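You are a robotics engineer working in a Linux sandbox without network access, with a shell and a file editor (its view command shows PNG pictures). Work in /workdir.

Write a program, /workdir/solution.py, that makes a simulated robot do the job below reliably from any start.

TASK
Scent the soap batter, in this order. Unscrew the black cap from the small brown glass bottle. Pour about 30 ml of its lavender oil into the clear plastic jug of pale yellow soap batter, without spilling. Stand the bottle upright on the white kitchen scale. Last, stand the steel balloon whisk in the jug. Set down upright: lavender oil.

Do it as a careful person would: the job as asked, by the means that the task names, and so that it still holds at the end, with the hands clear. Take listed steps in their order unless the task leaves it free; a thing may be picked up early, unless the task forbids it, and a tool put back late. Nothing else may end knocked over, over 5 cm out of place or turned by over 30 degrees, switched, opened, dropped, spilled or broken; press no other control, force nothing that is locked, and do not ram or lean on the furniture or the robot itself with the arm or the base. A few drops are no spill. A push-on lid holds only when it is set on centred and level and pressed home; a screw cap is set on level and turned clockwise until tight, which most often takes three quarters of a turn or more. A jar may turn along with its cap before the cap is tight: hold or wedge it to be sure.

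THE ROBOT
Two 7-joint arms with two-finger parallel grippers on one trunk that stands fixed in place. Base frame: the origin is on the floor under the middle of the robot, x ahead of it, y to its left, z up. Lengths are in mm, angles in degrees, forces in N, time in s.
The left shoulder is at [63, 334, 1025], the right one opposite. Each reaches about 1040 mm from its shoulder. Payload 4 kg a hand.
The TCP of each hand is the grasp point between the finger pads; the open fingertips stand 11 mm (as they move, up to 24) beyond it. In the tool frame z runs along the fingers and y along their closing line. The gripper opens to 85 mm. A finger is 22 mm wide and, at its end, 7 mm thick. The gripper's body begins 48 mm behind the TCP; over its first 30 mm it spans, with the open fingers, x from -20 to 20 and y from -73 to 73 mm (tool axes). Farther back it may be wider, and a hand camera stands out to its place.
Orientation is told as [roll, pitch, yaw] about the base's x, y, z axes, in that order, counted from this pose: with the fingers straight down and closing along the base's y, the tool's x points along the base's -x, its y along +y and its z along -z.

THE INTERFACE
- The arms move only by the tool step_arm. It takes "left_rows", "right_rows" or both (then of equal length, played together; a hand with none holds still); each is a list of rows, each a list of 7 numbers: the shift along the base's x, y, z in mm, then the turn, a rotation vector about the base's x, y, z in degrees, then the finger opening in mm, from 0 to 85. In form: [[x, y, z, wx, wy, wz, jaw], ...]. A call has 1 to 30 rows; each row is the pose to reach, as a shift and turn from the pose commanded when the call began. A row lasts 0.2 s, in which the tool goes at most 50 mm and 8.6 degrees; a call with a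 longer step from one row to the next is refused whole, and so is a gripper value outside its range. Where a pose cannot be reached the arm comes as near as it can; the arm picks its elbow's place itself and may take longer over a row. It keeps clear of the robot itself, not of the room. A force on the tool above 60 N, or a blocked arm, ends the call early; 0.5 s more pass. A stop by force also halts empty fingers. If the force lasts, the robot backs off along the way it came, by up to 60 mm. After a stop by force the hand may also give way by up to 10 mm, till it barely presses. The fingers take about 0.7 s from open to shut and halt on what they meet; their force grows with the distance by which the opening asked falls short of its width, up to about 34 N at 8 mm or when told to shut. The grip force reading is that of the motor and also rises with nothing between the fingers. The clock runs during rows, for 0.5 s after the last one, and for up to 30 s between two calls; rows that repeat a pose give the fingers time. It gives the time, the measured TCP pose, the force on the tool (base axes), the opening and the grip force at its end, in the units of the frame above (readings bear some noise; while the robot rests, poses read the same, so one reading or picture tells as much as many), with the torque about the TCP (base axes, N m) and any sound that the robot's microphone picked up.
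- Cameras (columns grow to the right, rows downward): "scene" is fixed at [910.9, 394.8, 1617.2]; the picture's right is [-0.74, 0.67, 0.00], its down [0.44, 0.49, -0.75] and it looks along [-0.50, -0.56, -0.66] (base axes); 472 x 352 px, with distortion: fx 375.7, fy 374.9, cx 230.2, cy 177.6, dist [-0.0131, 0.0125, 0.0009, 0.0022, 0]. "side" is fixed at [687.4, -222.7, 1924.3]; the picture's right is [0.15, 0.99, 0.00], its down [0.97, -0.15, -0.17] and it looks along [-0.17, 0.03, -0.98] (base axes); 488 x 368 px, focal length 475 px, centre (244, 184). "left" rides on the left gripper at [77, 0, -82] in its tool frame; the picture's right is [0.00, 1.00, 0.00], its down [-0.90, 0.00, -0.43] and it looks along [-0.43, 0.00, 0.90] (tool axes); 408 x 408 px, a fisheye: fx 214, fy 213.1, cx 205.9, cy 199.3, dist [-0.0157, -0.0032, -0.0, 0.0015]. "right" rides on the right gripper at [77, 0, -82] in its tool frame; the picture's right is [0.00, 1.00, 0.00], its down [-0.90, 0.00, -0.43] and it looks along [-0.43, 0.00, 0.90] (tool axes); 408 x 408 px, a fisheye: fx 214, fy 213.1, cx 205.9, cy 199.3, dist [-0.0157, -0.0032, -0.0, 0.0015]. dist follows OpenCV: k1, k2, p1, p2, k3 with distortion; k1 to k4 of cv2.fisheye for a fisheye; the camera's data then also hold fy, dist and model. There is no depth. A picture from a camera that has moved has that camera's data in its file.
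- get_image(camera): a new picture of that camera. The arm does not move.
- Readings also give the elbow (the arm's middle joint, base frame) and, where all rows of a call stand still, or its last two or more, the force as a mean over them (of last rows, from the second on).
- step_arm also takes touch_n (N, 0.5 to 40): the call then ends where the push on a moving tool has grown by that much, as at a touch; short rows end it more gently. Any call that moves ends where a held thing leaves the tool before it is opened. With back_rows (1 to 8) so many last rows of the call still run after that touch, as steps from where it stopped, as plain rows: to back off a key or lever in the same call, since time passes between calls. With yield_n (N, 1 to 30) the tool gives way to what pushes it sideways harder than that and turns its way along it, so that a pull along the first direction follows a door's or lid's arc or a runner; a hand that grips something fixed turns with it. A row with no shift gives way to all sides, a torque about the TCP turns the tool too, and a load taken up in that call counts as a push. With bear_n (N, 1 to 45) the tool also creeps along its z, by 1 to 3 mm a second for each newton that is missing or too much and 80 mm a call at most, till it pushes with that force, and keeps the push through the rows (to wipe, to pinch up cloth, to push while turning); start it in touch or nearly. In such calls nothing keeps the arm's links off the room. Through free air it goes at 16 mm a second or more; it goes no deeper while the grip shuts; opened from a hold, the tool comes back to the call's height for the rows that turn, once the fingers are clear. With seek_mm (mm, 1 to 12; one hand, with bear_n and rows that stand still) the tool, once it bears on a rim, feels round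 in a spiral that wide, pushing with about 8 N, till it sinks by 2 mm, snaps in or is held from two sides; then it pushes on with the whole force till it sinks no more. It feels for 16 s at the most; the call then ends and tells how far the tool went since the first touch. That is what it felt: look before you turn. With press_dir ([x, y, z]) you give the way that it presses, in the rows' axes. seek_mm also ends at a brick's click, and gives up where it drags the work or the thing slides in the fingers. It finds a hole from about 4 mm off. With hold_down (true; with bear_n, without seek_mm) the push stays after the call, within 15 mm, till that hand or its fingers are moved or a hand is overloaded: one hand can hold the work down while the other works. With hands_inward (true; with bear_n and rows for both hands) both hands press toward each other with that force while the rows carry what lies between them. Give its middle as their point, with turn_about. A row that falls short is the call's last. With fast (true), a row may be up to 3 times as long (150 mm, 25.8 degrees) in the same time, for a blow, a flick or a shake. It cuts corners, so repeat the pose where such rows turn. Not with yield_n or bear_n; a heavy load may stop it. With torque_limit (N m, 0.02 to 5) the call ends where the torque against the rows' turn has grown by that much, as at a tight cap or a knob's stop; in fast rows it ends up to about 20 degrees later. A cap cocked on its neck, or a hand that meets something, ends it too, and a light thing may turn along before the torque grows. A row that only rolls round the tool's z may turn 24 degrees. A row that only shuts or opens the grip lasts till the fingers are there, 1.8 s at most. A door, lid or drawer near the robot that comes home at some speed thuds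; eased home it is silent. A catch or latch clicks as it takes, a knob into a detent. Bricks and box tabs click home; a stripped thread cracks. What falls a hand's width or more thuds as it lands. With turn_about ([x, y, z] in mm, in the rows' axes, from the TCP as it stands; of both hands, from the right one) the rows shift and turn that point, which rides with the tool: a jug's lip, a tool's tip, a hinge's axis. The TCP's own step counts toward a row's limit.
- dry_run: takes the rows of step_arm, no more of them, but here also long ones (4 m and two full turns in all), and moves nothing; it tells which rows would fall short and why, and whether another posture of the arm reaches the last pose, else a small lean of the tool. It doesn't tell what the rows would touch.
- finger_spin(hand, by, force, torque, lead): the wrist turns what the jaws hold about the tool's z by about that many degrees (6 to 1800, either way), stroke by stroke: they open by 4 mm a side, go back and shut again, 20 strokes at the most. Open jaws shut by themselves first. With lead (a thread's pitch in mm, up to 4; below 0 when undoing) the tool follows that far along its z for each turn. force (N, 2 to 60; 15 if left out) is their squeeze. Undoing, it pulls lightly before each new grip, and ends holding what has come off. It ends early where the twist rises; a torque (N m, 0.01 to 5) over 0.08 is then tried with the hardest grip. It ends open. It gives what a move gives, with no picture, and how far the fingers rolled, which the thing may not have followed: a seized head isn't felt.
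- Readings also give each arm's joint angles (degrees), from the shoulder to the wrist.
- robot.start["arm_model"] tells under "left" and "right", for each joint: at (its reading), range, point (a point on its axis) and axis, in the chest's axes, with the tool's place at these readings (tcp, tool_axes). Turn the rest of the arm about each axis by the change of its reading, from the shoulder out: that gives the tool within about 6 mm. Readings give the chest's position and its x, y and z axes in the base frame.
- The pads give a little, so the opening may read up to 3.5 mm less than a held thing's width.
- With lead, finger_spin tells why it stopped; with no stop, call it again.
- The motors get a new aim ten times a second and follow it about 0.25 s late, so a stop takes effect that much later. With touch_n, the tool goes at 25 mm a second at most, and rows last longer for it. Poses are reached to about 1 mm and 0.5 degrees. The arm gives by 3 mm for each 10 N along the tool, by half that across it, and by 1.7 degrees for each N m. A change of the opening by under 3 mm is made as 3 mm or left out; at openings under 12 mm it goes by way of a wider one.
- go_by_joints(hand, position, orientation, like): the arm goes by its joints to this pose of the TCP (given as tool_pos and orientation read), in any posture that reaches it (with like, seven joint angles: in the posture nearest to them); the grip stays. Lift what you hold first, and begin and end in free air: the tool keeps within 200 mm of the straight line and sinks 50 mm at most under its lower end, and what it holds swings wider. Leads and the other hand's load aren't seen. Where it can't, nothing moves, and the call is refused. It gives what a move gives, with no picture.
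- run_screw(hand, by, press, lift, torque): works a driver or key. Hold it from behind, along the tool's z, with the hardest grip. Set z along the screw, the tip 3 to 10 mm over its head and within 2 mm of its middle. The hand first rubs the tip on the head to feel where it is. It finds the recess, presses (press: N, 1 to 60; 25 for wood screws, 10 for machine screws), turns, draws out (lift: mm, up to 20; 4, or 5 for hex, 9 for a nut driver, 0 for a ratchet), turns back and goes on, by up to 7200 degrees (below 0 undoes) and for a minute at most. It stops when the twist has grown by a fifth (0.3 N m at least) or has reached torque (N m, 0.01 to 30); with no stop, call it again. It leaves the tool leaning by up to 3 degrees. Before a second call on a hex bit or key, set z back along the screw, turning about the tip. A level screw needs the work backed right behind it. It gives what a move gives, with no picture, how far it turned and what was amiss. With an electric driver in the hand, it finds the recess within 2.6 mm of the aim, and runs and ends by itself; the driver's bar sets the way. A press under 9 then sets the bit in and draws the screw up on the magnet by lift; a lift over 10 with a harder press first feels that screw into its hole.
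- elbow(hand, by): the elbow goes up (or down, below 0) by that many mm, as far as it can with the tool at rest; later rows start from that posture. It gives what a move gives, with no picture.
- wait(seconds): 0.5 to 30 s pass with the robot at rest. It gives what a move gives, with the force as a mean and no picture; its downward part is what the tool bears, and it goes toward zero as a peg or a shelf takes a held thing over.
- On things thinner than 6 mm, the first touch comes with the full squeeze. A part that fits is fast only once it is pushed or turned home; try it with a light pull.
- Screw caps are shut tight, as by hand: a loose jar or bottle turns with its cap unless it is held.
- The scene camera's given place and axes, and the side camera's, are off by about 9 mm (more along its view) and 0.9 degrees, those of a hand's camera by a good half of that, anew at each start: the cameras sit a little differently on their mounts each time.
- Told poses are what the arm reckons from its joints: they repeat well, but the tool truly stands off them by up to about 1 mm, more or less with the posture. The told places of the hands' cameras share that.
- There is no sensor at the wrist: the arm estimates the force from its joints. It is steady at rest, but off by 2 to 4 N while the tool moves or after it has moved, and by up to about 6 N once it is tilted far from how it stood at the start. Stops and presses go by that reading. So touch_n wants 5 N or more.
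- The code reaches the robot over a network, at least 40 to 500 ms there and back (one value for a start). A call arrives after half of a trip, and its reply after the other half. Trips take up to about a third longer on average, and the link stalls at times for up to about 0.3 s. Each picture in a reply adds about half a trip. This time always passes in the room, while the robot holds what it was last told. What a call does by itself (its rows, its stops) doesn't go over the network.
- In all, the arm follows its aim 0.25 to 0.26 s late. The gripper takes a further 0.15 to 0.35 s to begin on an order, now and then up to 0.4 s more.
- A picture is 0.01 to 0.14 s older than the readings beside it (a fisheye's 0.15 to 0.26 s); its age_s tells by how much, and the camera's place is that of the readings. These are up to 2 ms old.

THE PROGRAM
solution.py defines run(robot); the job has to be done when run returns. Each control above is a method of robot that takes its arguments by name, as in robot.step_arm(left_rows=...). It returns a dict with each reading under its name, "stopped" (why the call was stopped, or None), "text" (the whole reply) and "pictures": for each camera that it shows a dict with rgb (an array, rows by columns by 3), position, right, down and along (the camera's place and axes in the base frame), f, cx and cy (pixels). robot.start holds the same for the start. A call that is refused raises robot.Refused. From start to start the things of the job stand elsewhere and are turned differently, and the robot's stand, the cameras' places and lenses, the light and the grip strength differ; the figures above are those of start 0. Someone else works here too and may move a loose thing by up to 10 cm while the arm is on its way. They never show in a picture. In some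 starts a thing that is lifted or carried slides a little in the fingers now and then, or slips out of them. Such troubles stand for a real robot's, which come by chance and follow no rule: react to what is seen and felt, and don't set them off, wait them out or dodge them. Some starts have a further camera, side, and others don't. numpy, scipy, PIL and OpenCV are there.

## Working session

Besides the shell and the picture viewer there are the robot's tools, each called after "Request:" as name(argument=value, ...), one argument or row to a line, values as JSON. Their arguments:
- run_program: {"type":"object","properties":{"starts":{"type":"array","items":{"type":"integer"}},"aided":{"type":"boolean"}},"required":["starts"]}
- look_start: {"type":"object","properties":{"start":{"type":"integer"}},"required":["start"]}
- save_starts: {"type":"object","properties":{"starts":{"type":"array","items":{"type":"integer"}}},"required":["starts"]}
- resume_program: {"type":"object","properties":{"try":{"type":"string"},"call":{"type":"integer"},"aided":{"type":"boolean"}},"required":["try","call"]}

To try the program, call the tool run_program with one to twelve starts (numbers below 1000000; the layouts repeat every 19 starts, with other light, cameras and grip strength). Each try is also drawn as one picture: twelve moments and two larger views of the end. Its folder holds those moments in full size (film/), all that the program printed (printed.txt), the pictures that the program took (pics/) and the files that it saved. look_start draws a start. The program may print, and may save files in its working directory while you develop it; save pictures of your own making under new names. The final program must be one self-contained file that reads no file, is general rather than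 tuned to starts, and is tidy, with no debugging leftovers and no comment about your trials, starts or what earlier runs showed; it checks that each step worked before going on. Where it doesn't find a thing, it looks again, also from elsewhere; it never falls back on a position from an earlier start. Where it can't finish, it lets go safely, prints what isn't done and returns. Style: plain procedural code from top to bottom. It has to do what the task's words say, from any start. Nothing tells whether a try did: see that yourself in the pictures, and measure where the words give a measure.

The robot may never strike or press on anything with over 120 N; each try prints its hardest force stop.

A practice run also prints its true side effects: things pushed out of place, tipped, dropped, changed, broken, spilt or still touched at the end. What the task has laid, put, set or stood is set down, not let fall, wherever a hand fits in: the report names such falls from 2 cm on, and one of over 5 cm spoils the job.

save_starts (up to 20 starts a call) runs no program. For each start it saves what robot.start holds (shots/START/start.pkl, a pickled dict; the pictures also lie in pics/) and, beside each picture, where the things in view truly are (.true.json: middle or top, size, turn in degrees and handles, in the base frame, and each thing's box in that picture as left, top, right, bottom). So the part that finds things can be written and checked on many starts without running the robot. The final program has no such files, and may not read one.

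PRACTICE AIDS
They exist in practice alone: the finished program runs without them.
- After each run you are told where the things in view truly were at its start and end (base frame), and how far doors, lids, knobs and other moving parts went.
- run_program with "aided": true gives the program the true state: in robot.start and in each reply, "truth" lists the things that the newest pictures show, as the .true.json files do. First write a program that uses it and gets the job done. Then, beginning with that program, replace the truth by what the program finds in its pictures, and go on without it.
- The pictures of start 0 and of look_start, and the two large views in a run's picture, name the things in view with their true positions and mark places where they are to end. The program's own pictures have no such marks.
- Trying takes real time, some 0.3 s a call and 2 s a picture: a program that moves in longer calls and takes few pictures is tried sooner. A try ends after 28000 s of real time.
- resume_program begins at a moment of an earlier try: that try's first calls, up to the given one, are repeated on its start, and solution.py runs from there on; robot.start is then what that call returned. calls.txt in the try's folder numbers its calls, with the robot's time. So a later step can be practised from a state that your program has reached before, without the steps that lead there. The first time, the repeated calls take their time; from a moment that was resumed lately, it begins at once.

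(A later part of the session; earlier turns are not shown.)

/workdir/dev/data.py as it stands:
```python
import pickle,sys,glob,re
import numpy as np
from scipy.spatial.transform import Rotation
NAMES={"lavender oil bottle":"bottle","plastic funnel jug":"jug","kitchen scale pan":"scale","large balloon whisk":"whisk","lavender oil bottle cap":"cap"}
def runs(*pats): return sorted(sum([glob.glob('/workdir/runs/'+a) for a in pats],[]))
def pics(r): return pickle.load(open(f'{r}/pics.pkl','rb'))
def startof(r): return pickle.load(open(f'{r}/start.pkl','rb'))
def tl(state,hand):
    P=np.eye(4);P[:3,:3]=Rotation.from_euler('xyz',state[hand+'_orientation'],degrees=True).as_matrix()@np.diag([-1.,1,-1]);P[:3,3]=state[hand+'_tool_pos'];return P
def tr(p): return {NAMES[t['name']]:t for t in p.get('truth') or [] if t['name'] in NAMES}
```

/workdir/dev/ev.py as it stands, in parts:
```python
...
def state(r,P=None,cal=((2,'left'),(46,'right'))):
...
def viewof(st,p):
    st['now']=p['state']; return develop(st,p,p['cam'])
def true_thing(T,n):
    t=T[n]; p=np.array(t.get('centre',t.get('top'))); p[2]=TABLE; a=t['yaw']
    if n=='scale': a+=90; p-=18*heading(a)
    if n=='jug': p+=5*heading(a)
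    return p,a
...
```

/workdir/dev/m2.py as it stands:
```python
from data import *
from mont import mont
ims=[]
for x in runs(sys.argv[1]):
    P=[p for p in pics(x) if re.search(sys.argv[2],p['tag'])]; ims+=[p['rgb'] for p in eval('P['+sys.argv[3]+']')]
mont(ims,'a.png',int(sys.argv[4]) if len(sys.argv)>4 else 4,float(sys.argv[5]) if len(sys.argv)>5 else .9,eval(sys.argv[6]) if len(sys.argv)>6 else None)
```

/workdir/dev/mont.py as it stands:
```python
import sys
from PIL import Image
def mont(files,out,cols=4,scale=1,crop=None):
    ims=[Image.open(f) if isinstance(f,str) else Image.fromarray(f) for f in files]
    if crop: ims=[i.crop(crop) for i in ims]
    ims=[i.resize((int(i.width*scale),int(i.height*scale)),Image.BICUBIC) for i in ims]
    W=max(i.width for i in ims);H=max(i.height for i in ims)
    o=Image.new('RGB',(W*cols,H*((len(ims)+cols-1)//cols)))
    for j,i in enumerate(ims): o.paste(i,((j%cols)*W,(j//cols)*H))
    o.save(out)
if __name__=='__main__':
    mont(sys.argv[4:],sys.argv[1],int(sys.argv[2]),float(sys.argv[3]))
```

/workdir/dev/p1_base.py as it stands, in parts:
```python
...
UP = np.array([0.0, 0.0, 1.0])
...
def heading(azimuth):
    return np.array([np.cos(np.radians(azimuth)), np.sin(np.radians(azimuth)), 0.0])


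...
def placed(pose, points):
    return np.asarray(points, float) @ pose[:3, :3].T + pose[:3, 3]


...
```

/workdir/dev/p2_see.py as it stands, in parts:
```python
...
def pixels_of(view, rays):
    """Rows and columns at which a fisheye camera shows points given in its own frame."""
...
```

View /workdir/dev/a.png

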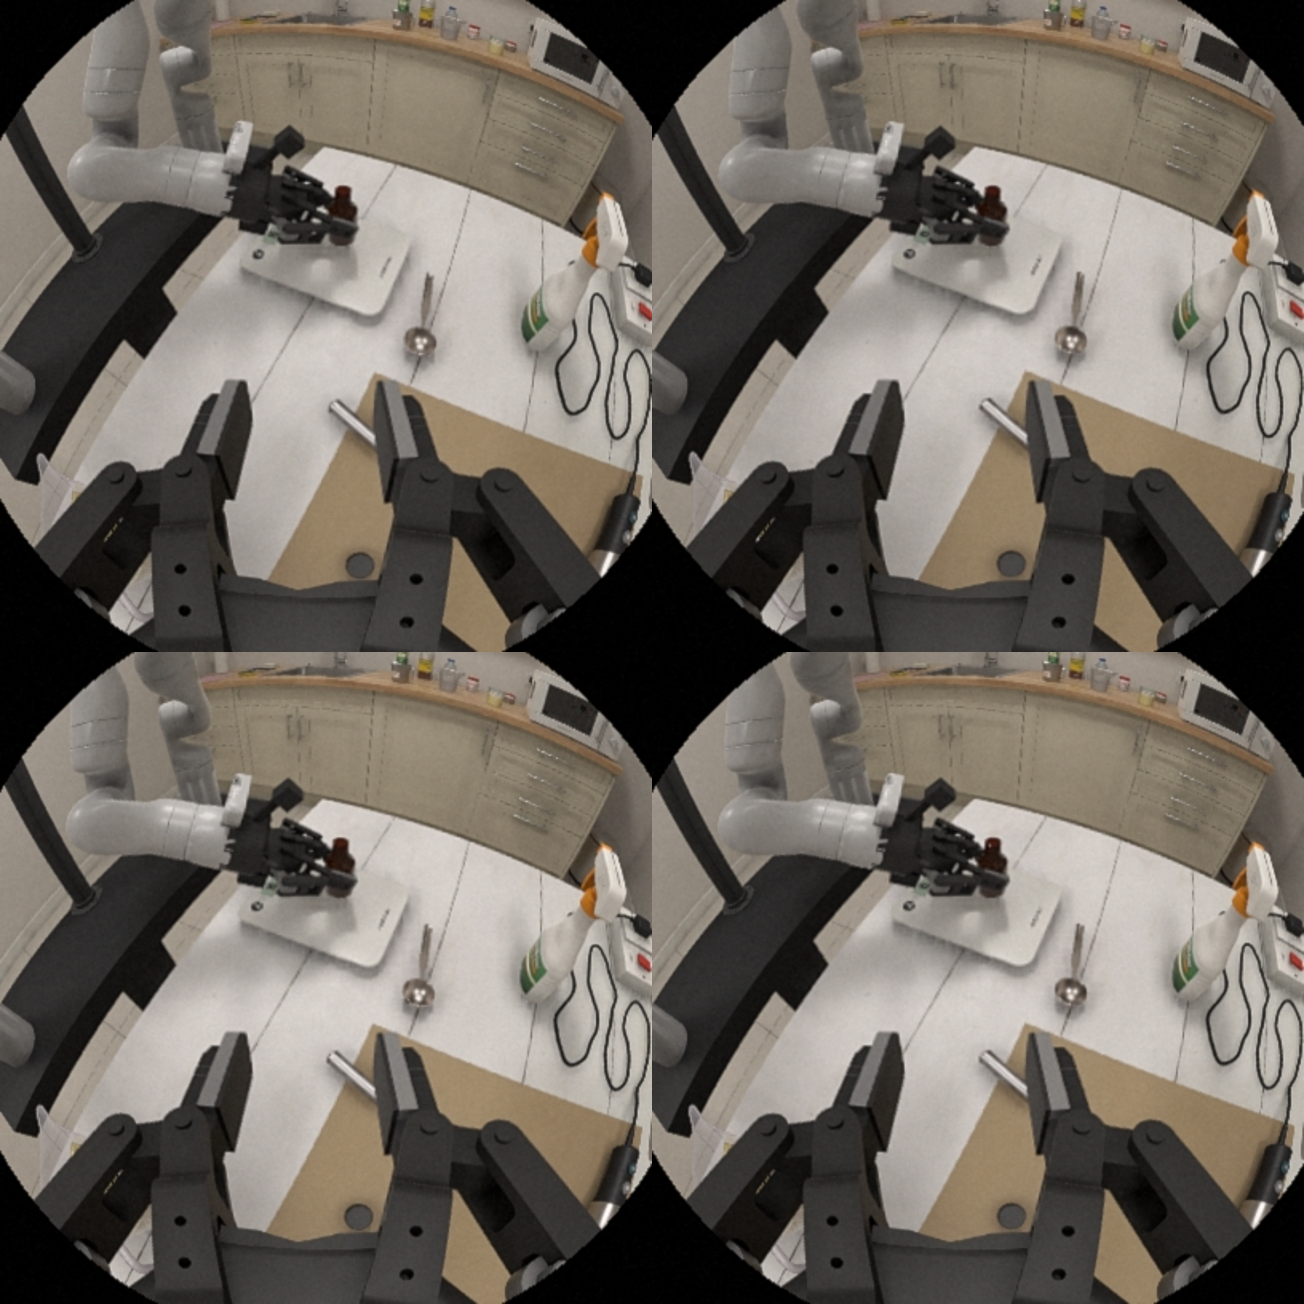

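```bash
cd /workdir/dev && cat ../runs/014_start45/printed.txt | cut -c1-260; awk '/stand_whisk_in_jug/{f=1} f' ../runs/014_start45/log.txt | grep -v "follow_route" | sed 's/stand_whisk_in_jug\///; s/ q \[.*\] \[/ [/; s/ q \[[^]]*\]//' | cut -c1-210
```

```text
NOTE 448.1 stand_whisk_in_jug/lay_whisk_nearer/move/step ['stopped in row 22 (right hand): the held thing left the tool; the commanded pose is now the measured one']
Trouble in 'stand the whisk in the jug': stopped in row 22 (right hand): the held thing left the tool; the commanded pose is now the measured one
NOTE 489.9 stand_whisk_in_jug/move/step ['heard: thud', 'stopped in row 13 (right hand): the held thing left the tool; the commanded pose is now the measured one']
Trouble in 'stand the whisk in the jug': stopped in row 13 (right hand): the held thing left the tool; the commanded pose is now the measured one
NOTE 525.6 stand_whisk_in_jug/move/step ['heard: thud', 'stopped in row 10 (right hand): the held thing left the tool; the commanded pose is now the measured one']
Trouble in 'stand the whisk in the jug': stopped in row 10 (right hand): the held thing left the tool; the commanded pose is now the measured one
NOTE 617.5 stand_whisk_in_jug/set_jaw/step ['heard: thud']
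Trouble in 'stand the whisk in the jug': the whisk is not seen standing in the jug
Trouble in 'stand the whisk in the jug': the whisk was not found
Not done: stand the whisk in the jug
flow -9 -9 -9 -9 -9 -9 -9 -9 -9 -9 -9 -9 9 9 9 9 9 9 9 9 9 to 90.0
409.8 find/park/go_to_one_of/travel/move/step left [430.0, 600.1, 1179.9] [0.0, 29.9, 180.0] F [-0.4, 0.6, 1.1] w 84.9 
414.9 find/look_closely/travel/move/step right [294.9, -513.9, 990.6] [0.0, 40.1, -133.6] F [-1.7, -2.8, -2.0] w 85.1 
  pic 67 right find/look_closely/look
    = best_match ('jug', 140.0, ([399.2, -404.8, 800.0], 283), 0.62)
420.8 find/look_closely/travel/move/step right [720.1, -445.1, 990.3] [0.1, 39.8, -153.9] F [-2.4, -1.7, 0.5] w 85.1 
  pic 68 right find/look_closely/look
    = best_match ('whisk', 140.0, ([851.2, -379.0, 800.0], 262), 0.61)
  pic 69 right lay_whisk_nearer/look
432.7 lay_whisk_nearer/grip_whisk/travel/move/step right [804.2, -344.5, 999.9] [19.9, 0.1, -96.2] F [-2.9, -1.3, 0.3] w 85.1 
  pic 70 right lay_whisk_nearer/grip_whisk/see_again/look
    = best_match ('whisk', 32.0, ([850.9, -378.8, 800.0], 263), 0.62)
435.9 lay_whisk_nearer/grip_whisk/move/step right [833.9, -345.7, 873.6] [19.9, -0.2, -95.3] F [-1.7, -1.7, -0.4] w 85.1 
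  pic 71 right lay_whisk_nearer/grip_whisk/see_again/look
    = best_match ('whisk', 24.0, ([851.3, -381.2, 800.0], 263), 0.46)
438.8 lay_whisk_nearer/grip_whisk/set_jaw/step right [833.2, -345.5, 873.1] [19.9, -0.1, -95.3] F [-1.8, -2.0, -0.1] w 33.6 
440.8 lay_whisk_nearer/grip_whisk/move/step right [849.0, -349.0, 830.8] [19.9, -0.2, -95.2] F [-1.2, -1.3, 0.4] w 33.6 
442.4 lay_whisk_nearer/grip_whisk/set_jaw/step right [848.6, -349.2, 831.4] [19.9, -0.1, -95.3] F [-1.9, -2.6, 0.8] w 17.7 
    = grip_whisk (112.0, -5, -20.0)
448.1 lay_whisk_nearer/move/step right [700.0, -337.6, 845.7] [20.4, 0.0, -96.4] F [-2.4, -2.3, -0.2] w 0.0 ['stopped in row 22 (right hand): the held thing left the tool; the commanded pose is now the measured
449.7 let_go/set_jaw/step right [700.3, -337.6, 845.6] [20.4, 0.0, -96.3] F [-2.1, -2.1, -0.5] w 46.0 
451.7 let_go/step right [677.8, -334.8, 906.0] [20.4, 0.1, -96.3] F [-3.8, -1.2, 0.4] w 46.0 
453.6 let_go/rise_clear/step right [678.0, -335.1, 999.7] [20.4, 0.1, -96.3] F [-2.3, -2.5, 0.1] w 46.0 
454.6 let_go/set_jaw/step left [430.0, 600.1, 1179.9] [0.0, 29.9, 180.0] F [0.1, 0.2, 1.9] w 84.9 
456.2 find/set_jaw/step right [678.1, -335.1, 999.5] [20.4, 0.1, -96.3] F [-2.1, -2.4, 0.4] w 84.9 
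461.6 find/look_closely/travel/move/step right [338.6, -469.9, 995.4] [0.1, 25.4, -132.8] F [-1.0, -2.3, -1.5] w 84.9 
  pic 72 right find/look_closely/look
      truth large balloon whisk ([716.0, -369.0, 817.0], -96.0, 59)
    = best_match ('jug', 140.0, ([397.8, -407.5, 800.0], 282), 0.75)
466.3 find/look_closely/travel/move/step right [719.6, -445.3, 990.9] [-0.2, 40.1, -154.0] F [-1.1, -4.6, 0.6] w 84.9 
  pic 73 right find/look_closely/look
    = best_match ('whisk', 140.0, ([718.5, -366.6, 800.0], 265), 0.64)
470.4 find/look_closely/travel/move/step right [639.3, -405.6, 995.4] [-0.1, 25.7, -153.4] F [-0.6, -2.4, 0.3] w 84.9 
  pic 74 right find/look_closely/look
    = best_match ('whisk', 140.0, ([717.0, -365.8, 800.0], 264), 0.66)
477.1 grip_whisk/travel/move/step right [693.5, -304.9, 1000.2] [-0.1, -4.6, -96.0] F [0.5, -0.4, 0.8] w 84.9 
  pic 75 right grip_whisk/see_again/look
    = best_match ('whisk', 32.0, ([715.9, -365.8, 800.0], 264), 0.61)
480.1 grip_whisk/move/step right [722.7, -303.8, 869.3] [-0.2, -4.7, -96.0] F [-0.1, -1.1, -0.7] w 84.9 
  pic 76 right grip_whisk/see_again/look
    = best_match ('whisk', 24.0, ([715.0, -370.7, 800.0], 264), 0.49)
482.7 grip_whisk/set_jaw/step right [722.4, -304.0, 869.9] [-0.1, -4.6, -96.0] F [-0.2, -1.7, -1.3] w 34.0 
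484.8 grip_whisk/move/step right [720.8, -312.7, 825.0] [-0.1, -4.7, -96.0] F [-0.3, -0.6, -0.4] w 34.0 
486.4 grip_whisk/set_jaw/step right [721.1, -312.2, 825.7] [-0.1, -4.6, -96.0] F [-1.7, -2.5, 1.4] w 17.7 
    = grip_whisk (138.0, 0, 0.0)
489.9 move/step right [691.3, -309.4, 1000.1] [-0.1, -4.6, -96.0] F [-1.9, -0.6, -0.3] w 0.0 ['heard: thud', 'stopped in row 13 (right hand): the held thing left the tool; the commanded pose is now the measured
491.7 let_go/set_jaw/step right [691.3, -309.5, 1000.1] [-0.1, -4.6, -96.0] F [-1.5, -0.4, -0.1] w 45.5 
492.7 let_go/set_jaw/step left [430.0, 600.1, 1179.9] [0.0, 29.9, 180.0] F [-0.2, -0.4, 0.6] w 84.9 
494.4 find/set_jaw/step right [691.3, -309.5, 1000.1] [-0.1, -4.6, -96.0] F [-1.5, -0.4, -0.1] w 85.1 
501.4 find/look_closely/travel/move/step right [297.3, -513.4, 990.8] [0.1, 40.1, -133.3] F [-0.6, -3.1, -0.7] w 85.1 
  pic 77 right find/look_closely/look
      truth large balloon whisk ([693.0, -360.0, 817.0], -94.0, 90)
    = best_match ('jug', 140.0, ([399.8, -404.2, 800.0], 283), 0.62)
506.3 find/look_closely/travel/move/step right [583.8, -435.2, 990.4] [-0.3, 40.0, -153.8] F [-0.6, -3.4, -1.2] w 85.1 
  pic 78 right find/look_closely/look
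    = best_match ('whisk', 140.0, ([692.5, -358.0, 800.0], 264), 0.61)
513.7 grip_whisk/travel/move/step right [668.8, -297.5, 999.9] [0.0, -4.7, -95.7] F [-1.4, -2.9, 0.5] w 85.1 
  pic 79 right grip_whisk/see_again/look
    = best_match ('whisk', 32.0, ([692.3, -356.1, 800.0], 266), 0.62)
516.8 grip_whisk/move/step right [697.6, -293.7, 870.3] [-0.1, -4.7, -94.7] F [-2.5, -1.8, 1.3] w 85.1 
  pic 80 right grip_whisk/see_again/look
    = best_match ('whisk', 24.0, ([692.2, -361.4, 800.0], 266), 0.45)
519.6 grip_whisk/set_jaw/step right [697.3, -293.8, 870.1] [0.0, -4.7, -94.7] F [-2.3, -1.5, 1.0] w 34.0 
521.6 grip_whisk/move/step right [696.7, -303.2, 825.0] [-0.1, -4.7, -94.7] F [-0.3, -2.9, 1.5] w 34.0 
523.1 grip_whisk/set_jaw/step right [696.7, -302.8, 826.0] [0.0, -4.6, -94.7] F [-1.2, -2.6, 3.8] w 17.7 
    = grip_whisk (138.0, 0, 0.0)
525.6 move/step right [680.6, -299.7, 943.5] [0.1, -4.7, -94.7] F [-1.4, -2.9, -1.1] w 0.0 ['heard: thud', 'stopped in row 10 (right hand): the held thing left the tool; the commanded pose is now the measured o
527.2 let_go/set_jaw/step right [680.7, -299.7, 943.7] [0.0, -4.7, -94.7] F [-1.3, -2.2, -2.4] w 46.0 
529.2 let_go/step right [680.5, -294.4, 1007.6] [-0.1, -4.7, -94.7] F [-0.5, -2.1, -0.4] w 46.0 
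530.7 let_go/rise_clear/step right [680.9, -294.3, 1048.2] [0.0, -4.7, -94.7] F [0.9, -0.9, -1.2] w 46.0 
531.7 let_go/set_jaw/step left [430.0, 600.0, 1179.9] [0.0, 29.9, 180.0] F [-0.2, 0.3, 0.2] w 84.9 
533.5 find/set_jaw/step right [680.9, -294.4, 1048.1] [0.0, -4.7, -94.7] F [0.8, -1.1, -1.2] w 85.1 
543.5 find/look_closely/travel/move/step right [300.2, -511.2, 990.2] [-0.2, 40.0, -132.9] F [-0.4, -3.8, -2.1] w 85.1 
  pic 81 right find/look_closely/look
      truth large balloon whisk ([688.0, -346.0, 817.0], -94.0, 55)
    = best_match ('jug', 140.0, ([400.0, -404.0, 800.0], 285), 0.65)
548.7 find/look_closely/travel/move/step right [612.1, -483.5, 990.4] [0.0, 40.2, -123.1] F [-1.4, -1.4, -1.4] w 85.1 
  pic 82 right find/look_closely/look
    = best_match ('whisk', 140.0, ([689.2, -342.6, 800.0], 267), 0.67)
557.6 grip_whisk/travel/move/step right [663.0, -282.3, 999.9] [0.0, -4.7, -93.5] F [0.3, -2.9, 1.4] w 85.1 
  pic 83 right grip_whisk/see_again/look
    = best_match ('whisk', 32.0, ([687.5, -343.8, 800.0], 266), 0.63)
560.6 grip_whisk/move/step right [691.9, -281.7, 869.8] [0.0, -4.7, -93.6] F [-0.5, -1.1, 1.0] w 85.1 
  pic 84 right grip_whisk/see_again/look
    = best_match ('whisk', 24.0, ([688.4, -347.5, 800.0], 267), 0.49)
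563.4 grip_whisk/set_jaw/step right [691.7, -281.8, 870.1] [0.0, -4.7, -93.5] F [-0.5, -1.4, 0.9] w 34.5 
565.4 grip_whisk/move/step right [691.4, -289.5, 825.0] [0.0, -4.7, -93.0] F [-0.7, -0.5, -1.2] w 34.5 
567.1 grip_whisk/set_jaw/step right [691.5, -289.4, 825.7] [0.0, -4.7, -93.0] F [-1.3, -1.5, 0.5] w 17.9 
    = grip_whisk (138.0, 0, 0.0)
570.5 move/step right [661.4, -287.2, 1000.7] [0.0, -4.6, -93.0] F [-0.9, -2.7, 0.2] w 17.9 
577.5 step right [528.8, -470.5, 1088.3] [0.1, 45.1, 131.4] F [-1.7, -3.7, 2.4] w 17.7 
580.5 step right [392.4, -445.0, 1103.2] [0.1, 64.0, 79.9] F [-0.7, -3.5, 3.7] w 17.7 
586.7 is_in_place/go_to_one_of/travel/move/step left [401.3, -3.6, 1078.0] [0.2, 64.0, 90.3] F [0.8, -1.4, -0.5] w 84.9 
  pic 85 left is_in_place/see_again/look
      truth large balloon whisk ([395.0, -433.0, 1047.0], 80.0, 73)
      truth lavender oil bottle cap ([647.0, -91.0, 808.0], -5.0, 0)
    = best_match ('jug', 142.0, ([396.5, -423.0, 800.0], 235), 0.26)
598.3 park/go_to_one_of/travel/move/step left [430.3, 480.1, 1179.6] [0.0, 30.0, 179.9] F [-0.7, 0.7, 0.2] w 84.9 
601.5 step right [389.9, -464.2, 1103.7] [0.1, 63.9, 80.0] F [0.1, -2.8, 4.5] w 17.7 
610.0 is_in_place/go_to_one_of/travel/move/step left [397.5, -22.3, 1078.2] [-0.1, 64.1, 90.1] F [0.3, -0.8, -0.1] w 84.9 
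  pic 86 left is_in_place/see_again/look
      truth large balloon whisk ([392.0, -451.0, 1047.0], 80.0, 73)
    = best_match ('jug', 142.0, ([395.5, -425.2, 800.0], 289), 0.28)
613.0 move/step right [389.5, -464.4, 983.8] [0.2, 64.0, 80.1] F [0.1, -2.7, 3.1] w 17.7 
614.8 lower_until_touch/step right [389.8, -463.8, 977.6] [0.1, 63.9, 80.0] F [0.6, -3.3, 5.1] w 17.7 ["stopped in row 5 (right hand): the force on the tool changed by as much as was asked; the commanded pose n
616.1 lower_until_touch/step right [389.8, -463.8, 977.6] [0.1, 63.9, 80.0] F [0.6, -3.1, 5.0] w 17.7 ["stopped in row 2 (right hand): the force on the tool changed by as much as was asked; the commanded pose n
617.5 set_jaw/step right [389.7, -463.9, 977.6] [0.1, 63.9, 80.0] F [0.7, -3.4, 4.6] w 26.0 ['heard: thud']
619.2 set_jaw/step right [389.8, -463.9, 977.6] [0.1, 63.8, 80.0] F [0.5, -3.5, 4.7] w 60.0 
621.2 move/step right [399.4, -401.9, 1009.4] [0.0, 63.8, 80.0] F [1.3, -2.5, 5.8] w 60.0 
  pic 87 right look
      truth large balloon whisk ([391.0, -488.0, 896.0], 81.0, 74)
    = standing_whisk_score 0.36
  pic 88 left look
    = standing_whisk_score 0.15
624.0 rise_clear/step right [399.5, -402.6, 1086.8] [-0.1, 63.7, 79.9] F [-0.3, -2.2, 3.1] w 60.5 
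625.0 let_go/set_jaw/step right [399.7, -402.6, 1085.7] [0.1, 63.9, 80.0] F [-1.0, -2.2, 3.2] w 60.0 
626.0 let_go/set_jaw/step left [397.6, -22.3, 1078.1] [-0.1, 64.1, 90.1] F [0.3, -1.1, -0.2] w 84.9 
632.6 find/park/go_to_one_of/travel/move/step left [430.1, 480.0, 1180.2] [0.2, 30.0, -179.9] F [-1.5, -0.4, 1.0] w 84.9 
634.1 find/set_jaw/step right [399.7, -402.6, 1085.7] [0.1, 63.9, 80.0] F [-0.3, -3.1, 3.8] w 85.1 
640.3 find/look_closely/travel/move/step right [361.6, -281.1, 990.7] [0.1, 40.3, 104.1] F [-1.3, -5.3, 3.1] w 85.1 
  pic 89 right find/look_closely/look
    = best_match ('jug', 140.0, ([397.5, -410.5, 800.0], 282), 0.78)
644.8 find/look_closely/travel/move/step right [619.8, -218.5, 991.1] [0.3, 40.0, 118.4] F [-1.0, -4.3, 2.7] w 85.1 
  pic 90 right find/look_closely/look
    = best_match ('whisk', 140.0, ([715.4, -319.8, 800.0], 5), 0.01)
648.8 find/look_closely/travel/move/step right [647.2, -269.1, 996.0] [0.0, 25.6, 118.4] F [-1.1, -2.7, 1.9] w 85.1 
  pic 91 right find/look_closely/look
    = best_match ('whisk', 140.0, ([596.9, -222.7, 800.0], 351), 0.01)
652.8 find/look_closely/travel/move/step right [619.4, -218.1, 990.8] [-0.1, 40.1, 118.2] F [-0.7, -1.7, 3.0] w 85.1 
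  pic 92 right find/look_closely/look
    = best_match ('whisk', 140.0, ([591.7, -236.9, 800.0], 260), 0.01)
660.6 find/go_to_one_of/travel/move/step right [400.1, -329.9, 1150.0] [0.0, 28.2, 179.7] F [-2.9, -1.4, -0.7] w 85.1 
  pic 93 right find/look
    = best_match ('whisk', 520.0, ([479.6, 33.1, 800.0], 355), 0.47)
665.9 find/look_closely/travel/move/step right [392.4, 16.7, 996.1] [0.0, 25.4, -168.9] F [-1.8, -2.3, -0.1] w 85.1 
  pic 94 right find/look_closely/look
    = best_match ('whisk', 140.0, ([624.0, 141.5, 800.0], 108), 0.13)
676.5 find/look_closely/travel/move/step right [450.3, -50.3, 995.7] [-0.1, 25.2, -109.2] F [-2.0, -3.5, -1.9] w 85.1 
  pic 95 right find/look_closely/look
    = best_match ('whisk', 140.0, ([592.5, -26.1, 800.0], 131), 0.12)
683.1 find/look_closely/travel/move/step right [506.9, -111.0, 990.7] [0.0, 40.0, -79.0] F [0.6, -2.0, -1.8] w 85.1 
  pic 96 right find/look_closely/look
    = best_match ('whisk', 140.0, ([619.5, 124.2, 800.0], 120), 0.09)
695.8 find/go_to_one_of/travel/move/step right [419.5, -99.9, 1150.4] [0.2, 27.9, -179.9] F [-2.2, -2.1, -0.3] w 85.1 
  pic 97 right find/look
    = best_match ('whisk', 520.0, ([638.2, 55.6, 800.0], 273), 0.18)
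701.2 find/go_to_one_of/travel/move/step right [620.3, -299.9, 1150.3] [0.0, 27.9, 179.9] F [0.0, -3.6, 1.8] w 85.1 
  pic 98 right find/look
    = best_match ('whisk', 520.0, ([973.1, -349.4, 800.0], 258), 0.29)
706.0 find/look_closely/travel/move/step right [827.2, -345.2, 990.7] [0.1, 39.8, 178.7] F [-2.8, -3.1, 1.8] w 85.1 
  pic 99 right find/look_closely/look
    = best_match ('whisk', 140.0, ([968.2, -337.4, 800.0], 253), 0.31)
712.4 find/look_closely/travel/move/step right [848.6, -272.9, 990.6] [0.0, 40.0, 148.5] F [-3.4, -2.4, 1.2] w 85.1 
  pic 100 right find/look_closely/look
    = best_match ('whisk', 140.0, ([967.5, -351.2, 800.0], 257), 0.32)
718.9 find/look_closely/travel/move/step right [826.8, -345.6, 990.5] [0.1, 40.1, 178.8] F [-1.7, -3.6, 0.2] w 85.1 
  pic 101 right find/look_closely/look
    = best_match ('whisk', 140.0, ([968.6, -337.4, 800.0], 253), 0.3)
725.9 find/go_to_one_of/travel/move/step right [400.1, -560.3, 1150.0] [-0.2, 27.9, -180.0] F [-2.6, -3.5, 1.8] w 85.1 
  pic 102 right find/look
    = best_match ('whisk', 520.0, ([531.0, 29.8, 800.0], 350), 0.2)
728.1 let_go/set_jaw/step right [400.1, -560.2, 1150.1] [-0.2, 27.9, -179.9] F [-2.6, -3.7, 1.8] w 85.1 
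729.2 let_go/set_jaw/step left [430.0, 479.9, 1180.2] [0.2, 30.0, -179.9] F [0.6, 1.3, 1.0] w 84.9 
```

```bash
cd /workdir/dev && python3 - <<'E'
from ev import *
ims=[]
for r in runs('013_*','014_*'):
    P=pics(r); st=state(r,P)
    for i,p in enumerate(P):
        if 'whisk_in_jug/is_in_place' in p['tag']:
            ims.append(cv2.putText(p['rgb'].copy(),r[-2:],(110,75),0,.5,(255,0,0),2)); break
mont(ims,'a.png',4,1.7,(104,50,304,250))
E
```

```text
(no output)
```

View /workdir/dev/a.png

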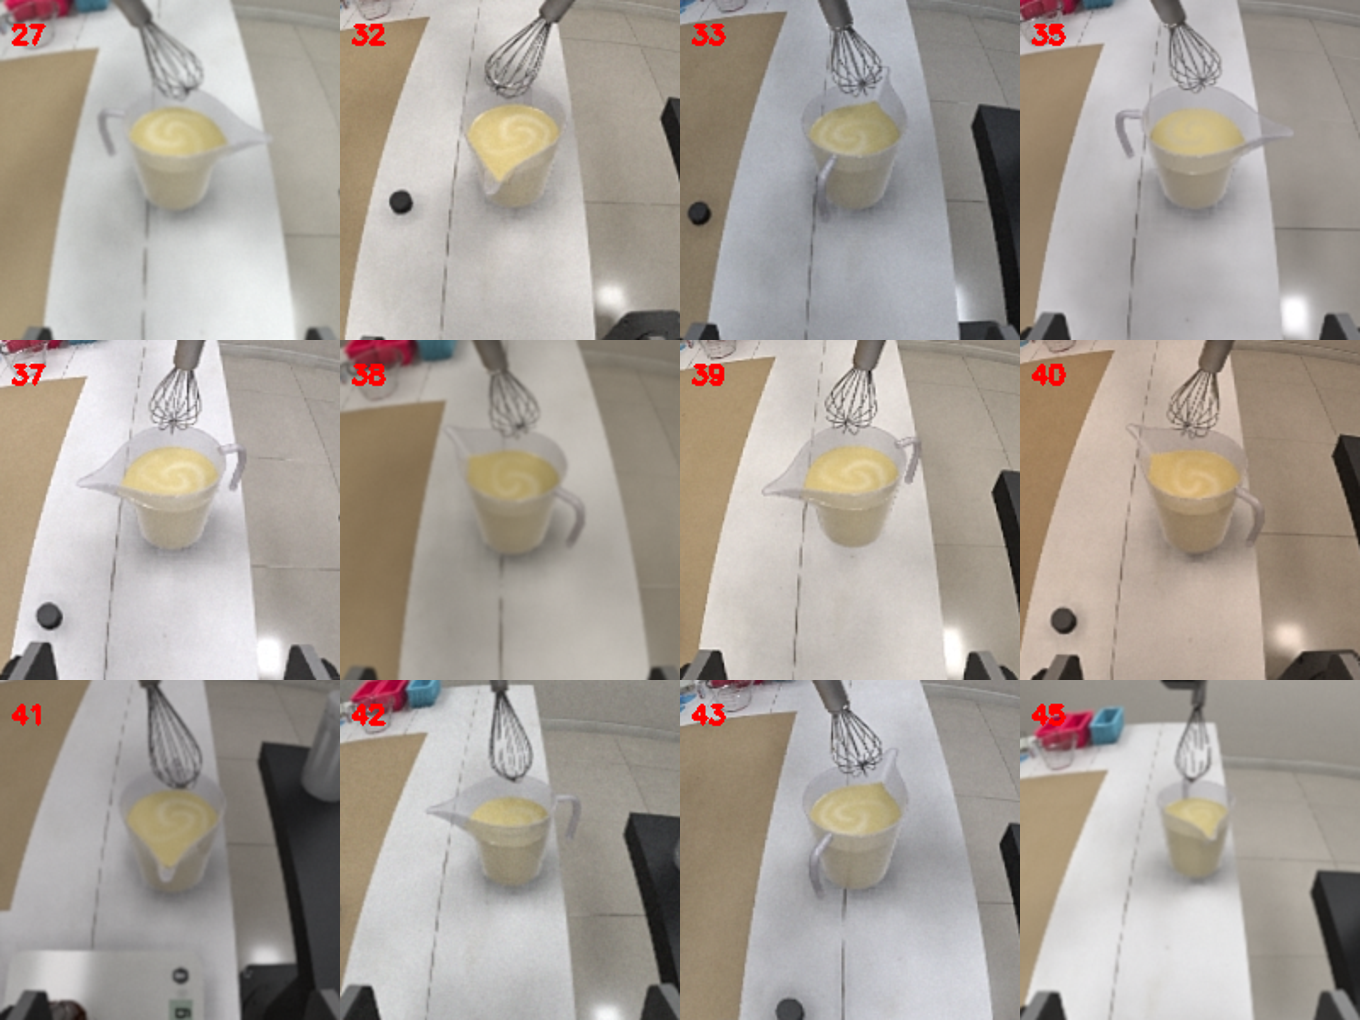

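```bash
cd /workdir/dev && for r in ../runs/013_* ../runs/014_*; do echo $r; awk '/stand_whisk_in_jug\/is_in_place\/see_again/{f=1} f' $r/log.txt | grep -v "follow_route\|rise_clear\|set_jaw\|let_go\|find\| pic " | sed 's/stand_whisk_in_jug\///; s/ q \[.*//' | cut -c1-150 | head -12 | grep "truth large\|best_match\|lower_until\|standing" ; grep "truth plastic" $r/log.txt | tail -1; done 2>&1 | cut -c1-120; python3 - <<'E'
from mont import mont
import glob
mont(sorted(glob.glob('/workdir/runs/014_start45/film/*'))[-1:]+sorted(glob.glob('/workdir/runs/014_start42/film/*'))[-1:],'a.png',2,1)
E
```

```text
../runs/013_start27
      truth large balloon whisk ([485.0, -362.0, 1043.0], -146.0, 76)
    = best_match ('jug', 142.0, ([459.8, -387.2, 800.0], 248), 0.41)
398.5 lower_until_touch/step right [500.3, -360.3, 951.7] [-75.7, 76.8, 166.5] F [0.6, 0.4, 1.5] w 17.6
399.7 lower_until_touch/step right [500.1, -360.3, 951.9] [-76.2, 77.1, 166.0] F [0.9, -0.3, 1.8] w 17.6
      truth large balloon whisk ([480.0, -363.0, 892.0], -144.0, 68)
    = standing_whisk_score 0.84
      truth plastic funnel jug ([457.0, -376.0, 860.0], -16.0, 0)
../runs/013_start32
      truth large balloon whisk ([443.0, -181.0, 1043.0], -23.0, 64)
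    = best_match ('jug', 142.0, ([468.5, -205.5, 800.0], 249), 0.49)
      truth large balloon whisk ([445.0, -192.0, 1043.0], -30.0, 64)
    = best_match ('jug', 142.0, ([468.8, -205.0, 800.0], 252), 0.53)
405.7 lower_until_touch/step right [429.4, -189.9, 950.1] [77.7, 76.8, 19.6] F [0.4, -2.6, 4.6] w 17.7
407.0 lower_until_touch/step right [430.0, -189.9, 950.3] [78.0, 77.0, 19.8] F [2.8, -0.6, 5.0] w 17.7
      truth large balloon whisk ([445.0, -188.0, 893.0], -31.0, 59)
      truth plastic funnel jug ([469.0, -189.0, 860.0], -102.0, 0)
../runs/014_start33
      truth large balloon whisk ([409.0, -190.0, 1045.0], -114.0, 76)
    = best_match ('jug', 142.0, ([399.5, -225.2, 800.0], 71), 0.43)
463.5 lower_until_touch/step right [420.5, -179.1, 954.3] [-30.2, 63.9, -112.6] F [-0.3, 0.5, 1.7] w 17.6
464.8 lower_until_touch/step right [420.8, -179.1, 954.0] [-30.2, 63.9, -112.6] F [-0.4, 1.3, 0.9] w 17.6
      truth large balloon whisk ([406.0, -197.0, 892.0], -113.0, 73)
    = standing_whisk_score 0.79
      truth plastic funnel jug ([396.0, -223.0, 860.0], 68.0, 0)
../runs/014_start35
      truth large balloon whisk ([488.0, -340.0, 1046.0], -118.0, 67)
    = best_match ('jug', 142.0, ([473.2, -371.8, 800.0], 276), 0.4)
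510.2 lower_until_touch/step right [494.4, -328.8, 953.4] [0.3, 63.8, -117.7] F [0.3, -0.2, -1.5] w 17.3
511.8 lower_until_touch/step right [494.4, -329.4, 951.3] [0.4, 63.8, -117.7] F [1.0, 1.0, 0.7] w 17.3
513.1 lower_until_touch/step right [494.7, -329.6, 951.3] [-0.7, 64.1, -118.7] F [-0.8, -0.7, 1.1] w 17.3
      truth large balloon whisk ([485.0, -345.0, 892.0], -120.0, 68)
    = standing_whisk_score 0.89
      truth plastic funnel jug ([470.0, -364.0, 860.0], -11.0, 0)
../runs/014_start36
      truth plastic funnel jug ([459.0, -334.0, 860.0], -20.0, 0)
../runs/014_start37
      truth large balloon whisk ([470.0, -308.0, 1048.0], -78.0, 64)
    = best_match ('jug', 142.0, ([478.0, -346.2, 800.0], 203), 0.45)
466.2 lower_until_touch/step right [466.4, -296.3, 953.1] [0.4, 64.0, -77.9] F [4.1, -3.8, -1.4] w 17.1
467.4 lower_until_touch/step right [466.3, -294.7, 952.9] [0.5, 63.6, -77.8] F [4.3, -2.5, -2.7] w 17.1
      truth large balloon whisk ([473.0, -315.0, 893.0], -76.0, 59)
    = standing_whisk_score 0.9
      truth plastic funnel jug ([482.0, -336.0, 860.0], -158.0, 0)
../runs/014_start38
      truth large balloon whisk ([544.0, -445.0, 1044.0], -114.0, 69)
    = best_match ('jug', 142.0, ([533.8, -471.2, 800.0], 142), 0.42)
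443.4 lower_until_touch/step right [549.2, -433.9, 954.7] [-0.3, 73.9, -114.3] F [-1.2, 1.7, 3.1] w 16.7
444.6 lower_until_touch/step right [549.0, -433.4, 954.4] [0.0, 73.8, -114.0] F [-0.1, 1.0, 2.9] w 16.7
      truth large balloon whisk ([543.0, -447.0, 893.0], -115.0, 65)
    = standing_whisk_score 0.86
      truth plastic funnel jug ([536.0, -471.0, 860.0], 142.0, 0)
../runs/014_start39
      truth large balloon whisk ([426.0, -256.0, 1048.0], -73.0, 65)
    = best_match ('jug', 142.0, ([434.5, -293.8, 800.0], 229), 0.47)
390.9 lower_until_touch/step right [422.6, -244.1, 953.6] [0.3, 63.7, -72.9] F [-0.6, -3.1, -1.2] w 17.6
392.0 lower_until_touch/step right [422.6, -244.3, 953.9] [0.4, 63.8, -72.8] F [-0.9, -2.8, -1.9] w 17.6
      truth large balloon whisk ([429.0, -266.0, 893.0], -75.0, 60)
    = standing_whisk_score 0.9
      truth plastic funnel jug ([437.0, -287.0, 860.0], -150.0, 0)
../runs/014_start40
      truth large balloon whisk ([446.0, -140.0, 1048.0], -67.0, 68)
    = best_match ('jug', 142.0, ([456.2, -171.2, 800.0], 141), 0.46)
488.3 lower_until_touch/step right [441.4, -129.0, 953.1] [0.2, 64.1, -66.7] F [2.0, -2.4, -0.2] w 17.2
489.8 lower_until_touch/step right [441.1, -128.7, 952.1] [0.3, 64.1, -66.6] F [2.1, -1.9, -0.8] w 17.2
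      truth large balloon whisk ([449.0, -147.0, 892.0], -68.0, 66)
    = standing_whisk_score 0.86
      truth plastic funnel jug ([460.0, -172.0, 860.0], 139.0, 0)
../runs/014_start41
      truth large balloon whisk ([369.0, -96.0, 1040.0], 131.0, 65)
    = best_match ('jug', 142.0, ([353.8, -79.8, 800.0], 278), 0.44)
407.8 lower_until_touch/step right [380.3, -108.6, 962.8] [-0.3, 54.0, 131.0] F [-1.7, -1.3, 2.3] w 18.0
409.0 lower_until_touch/step right [379.8, -109.0, 962.6] [-0.4, 54.0, 130.9] F [0.3, -1.0, 1.3] w 18.0
      truth large balloon whisk ([368.0, -95.0, 893.0], 131.0, 60)
    = standing_whisk_score 0.89
      truth plastic funnel jug ([353.0, -72.0, 860.0], -93.0, 0)
../runs/014_start42
      truth large balloon whisk ([411.0, -279.0, 1046.0], 110.0, 69)
    = best_match ('jug', 142.0, ([404.0, -256.0, 800.0], 255), 0.31)
553.9 lower_until_touch/step right [414.6, -292.8, 954.5] [-0.5, 63.9, 110.3] F [4.2, 1.4, -0.4] w 17.1
555.4 lower_until_touch/step right [414.3, -293.2, 954.0] [-0.9, 63.9, 109.9] F [2.8, 0.7, -2.8] w 17.1
      truth large balloon whisk ([410.0, -275.0, 892.0], 109.0, 68)
    = standing_whisk_score 0.88
      truth plastic funnel jug ([405.0, -253.0, 860.0], -169.0, 0)
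../runs/014_start43
      truth large balloon whisk ([445.0, -292.0, 1042.0], -117.0, 76)
    = best_match ('jug', 142.0, ([433.0, -321.0, 800.0], 61), 0.42)
398.2 lower_until_touch/step right [458.2, -282.5, 955.9] [-45.8, 71.9, -133.0] F [2.1, -1.6, 0.0] w 17.7
399.4 lower_until_touch/step right [459.0, -282.8, 955.3] [-45.5, 71.8, -132.8] F [1.9, -1.6, 0.7] w 17.7
      truth large balloon whisk ([443.0, -298.0, 891.0], -117.0, 79)
    = standing_whisk_score 0.8
      truth plastic funnel jug ([431.0, -323.0, 860.0], 62.0, 0)
../runs/014_start44
      truth plastic funnel jug ([457.0, -327.0, 860.0], -71.0, 0)
../runs/014_start45
      truth large balloon whisk ([395.0, -433.0, 1047.0], 80.0, 73)
    = best_match ('jug', 142.0, ([396.5, -423.0, 800.0], 235), 0.26)
      truth large balloon whisk ([392.0, -451.0, 1047.0], 80.0, 73)
    = best_match ('jug', 142.0, ([395.5, -425.2, 800.0], 289), 0.28)
614.8 lower_until_touch/step right [389.8, -463.8, 977.6] [0.1, 63.9, 80.0] F [0.6, -3.3, 5.1] w 17.7
616.1 lower_until_touch/step right [389.8, -463.8, 977.6] [0.1, 63.9, 80.0] F [0.6, -3.1, 5.0] w 17.7
      truth plastic funnel jug ([395.0, -403.0, 860.0], -79.0, 0)
```

View /workdir/dev/a.png

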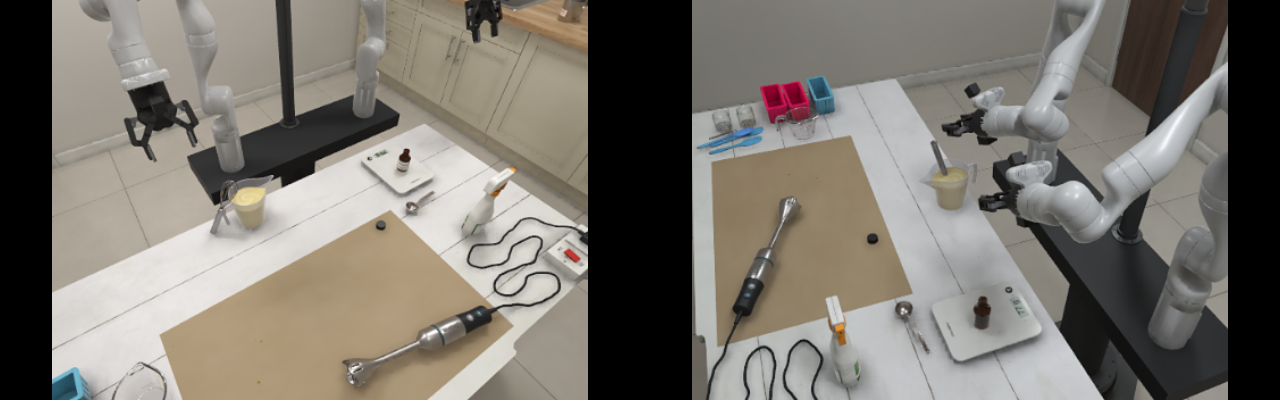

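```bash
cd /workdir/dev && python3 - <<'E'
from data import *
for r in runs('011_*','012_*','013_*','014_*'):
    try: P=pics(r); s=startof(r)
    except Exception as e: print(r,e); continue
    last={t['name']:np.array(t.get('centre',t.get('top'))) for t in s['truth']}
    out=[];seen=set()
    for i,p in enumerate(P):
        for t in p['truth'] or []:
            c=np.array(t.get('centre',t.get('top')))
            if t['name'] in last and np.linalg.norm(c-last[t['name']])>6 and t['name'] not in seen:
                seen.add(t['name'])
                if abs(c[2]-last[t['name']][2])<3: out.append((i,p['tag'][-40:],t['name'],(c-last[t['name']]).tolist()))
            last.setdefault(t['name'],c)
    print(r[-11:],out)
E
python3 - <<'E'
from ev import *
ims=[]
for r in runs('014_*'):
    P=pics(r); st=state(r,P); T=tr(P[0]); T={**tr({'truth':startof(r)['truth']}),**T}
    pl,az=true_thing(T,'scale')
    sel=[p for p in P if re.search('stand_bottle_on_scale/find/look_closely',p['tag']) and 'bottle' in tr(p) and tr(p)['bottle']['centre'][2]>850]
    for p in sel:
        v=viewof(st,p); v['g']=v['rgb'].mean(2)
        a,b=np.meshgrid(np.arange(-62,-106,-.33),np.arange(36,-36,-.33),indexing='ij')
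        pts=pl+a[...,None]*heading(az)+b[...,None]*heading(az+90)+18*UP
        px=pixels_of(v,placed(np.linalg.inv(v['pose']),pts))
        im=ndimage.map_coordinates(v['g'],px,order=3); im=np.clip((im-im.min())/(np.ptp(im)+1)*255,0,255).astype(np.uint8)
        ims.append(cv2.putText(np.repeat(im[...,None],3,2),r[-2:]+(' pre' if 'pour' in p['tag'] else ' post'),(2,14),0,.5,(255,0,0),1))
mont(ims,'a.png',6,1)
E
```

```text
/011_start1 []
/011_start5 []
012_start21 []
012_start23 []
012_start25 []
012_start26 []
012_start27 []
012_start28 []
012_start29 []
012_start30 []
012_start31 []
012_start32 []
012_start33 []
012_start34 [(10, 'find/look', 'plastic funnel jug', [7.0, -14.0, 0.0])]
013_start27 [(16, 'r_oil/grip_bottle/find/look_closely/look', 'lavender oil bottle', [0.0, -8.0, 0.0])]
013_start32 [(66, 'tand_whisk_in_jug/find/look_closely/look', 'large balloon whisk', [-32.0, -136.0, 0.0])]
014_start33 []
014_start35 [(72, 'tand_whisk_in_jug/find/look_closely/look', 'large balloon whisk', [-160.0, -8.0, 0.0])]
014_start36 []
014_start37 [(15, 'd_bottle_on_scale/find/look_closely/look', 'lavender oil bottle', [15.0, 3.0, 0.0]), (82, 'tand_whisk_in_jug/find/look_closely/look', 'large balloon whisk', [-62.0, -4.0, 0.0])]
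014_start38 [(69, 'tand_whisk_in_jug/find/look_closely/look', 'large balloon whisk', [3.0, -10.0, 0.0])]
014_start39 []
014_start40 [(72, 'tand_whisk_in_jug/find/look_closely/look', 'large balloon whisk', [-68.0, -94.0, 0.0])]
014_start41 []
014_start42 [(78, 'tand_whisk_in_jug/find/look_closely/look', 'large balloon whisk', [-30.0, -119.0, 0.0])]
014_start43 []
014_start44 []
014_start45 [(72, 'tand_whisk_in_jug/find/look_closely/look', 'large balloon whisk', [-135.0, 12.0, 0.0])]
```

View /workdir/dev/a.png

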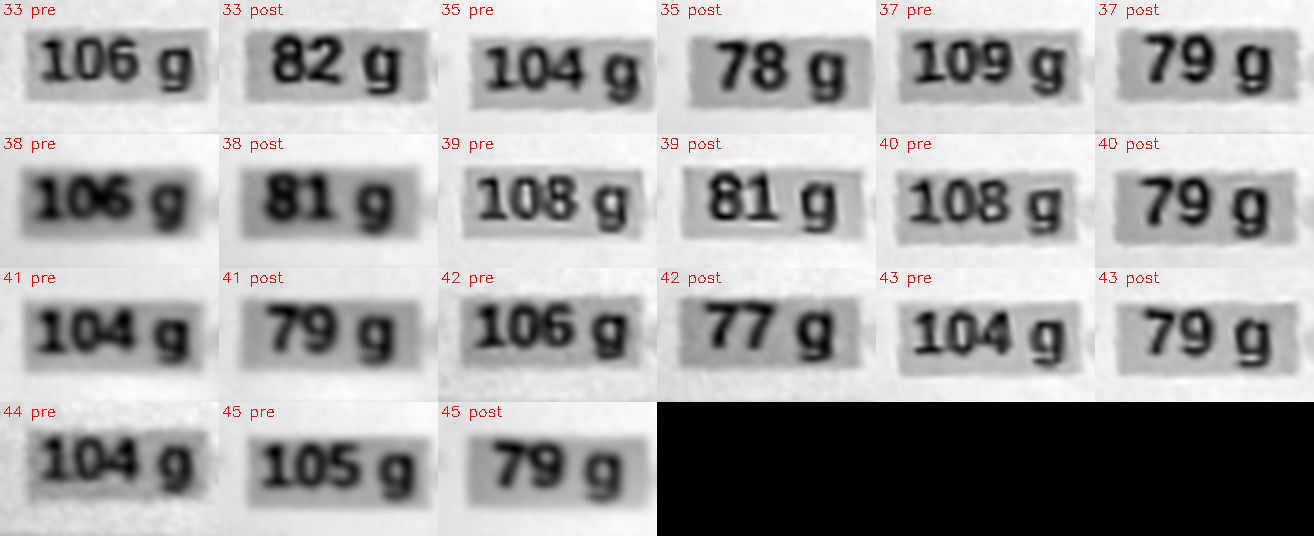

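```bash
cd /workdir/dev && grep -H "^flow" ../runs/01[34]_*/printed.txt | sed 's/..\/runs\///; s/\/printed.txt:flow//' ; python3 m2.py '014_start44' 'oil_falls' '24:48' 6 1.0 '(0,110,220,290)'; python3 m2.py '014_start44' 'oil_falls' '30:32' 2 1.6; cp a.png b.png;  python3 m2.py '014_start44' 'oil_falls' '24:48' 6 1.0 '(170,110,400,290)'
```

```text
013_start27 -9 -9 -9 -9 -9 -9 -9 -9 -9 -9 -9 -9 -4 9 9 8 9 2 9 -2 -4 -3 to 92.0
013_start32 -9 -9 -9 -9 -9 -9 -9 -9 -9 -9 -7 -9 9 9 9 9 9 9 9 9 9 to 90.0
014_start33 -9 -9 -9 -9 -9 -9 -9 -9 -9 -9 -9 4 9 9 9 9 9 8 8 7 to 88.0
014_start35 -9 -9 -9 -2 -4 6 -9 -9 -9 -9 -9 -9 9 6 9 9 9 9 9 8 9 to 90.0
014_start36  to 48.0
014_start37 -9 -9 -9 -9 -9 -9 -9 -9 -9 -9 -2 -7 9 8 6 9 8 8 9 9 6 to 90.0
014_start38 -9 -9 -9 -9 -9 -9 -9 -9 -9 -9 -9 9 9 9 9 9 9 9 0 9 to 88.0
014_start39 -9 -9 -9 -9 -9 -9 -9 -9 -9 -9 -9 9 9 9 9 9 8 9 9 9 to 88.0
014_start40 -9 -6 -9 -9 -9 -9 -9 -9 -9 -9 9 -9 9 9 9 9 9 9 9 9 9 to 90.0
014_start41 -9 -9 -9 -9 -9 -9 -9 -9 -9 -9 -9 -9 4 9 9 7 9 8 9 8 9 to 90.0
014_start42 -9 -9 -9 -9 -9 -9 -9 -9 -9 -9 -9 -9 -9 8 9 9 9 9 9 9 7 3 to 92.0
014_start43 -9 -9 -9 -9 -9 -9 -9 -9 -9 -9 -9 -9 6 8 9 9 7 9 9 9 9 to 90.0
014_start44 -9 -9 -9 -9 -9 -9 -9 -9 -9 -9 -9 -9 -9 8 5 -2 1 6 -8 -1 -5 -8 -9 -2 -9 -9 -9 -9 to 104.0
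014_start45 -9 -9 -9 -9 -9 -9 -9 -9 -9 -9 -9 -9 9 9 9 9 9 9 9 9 9 to 90.0
```

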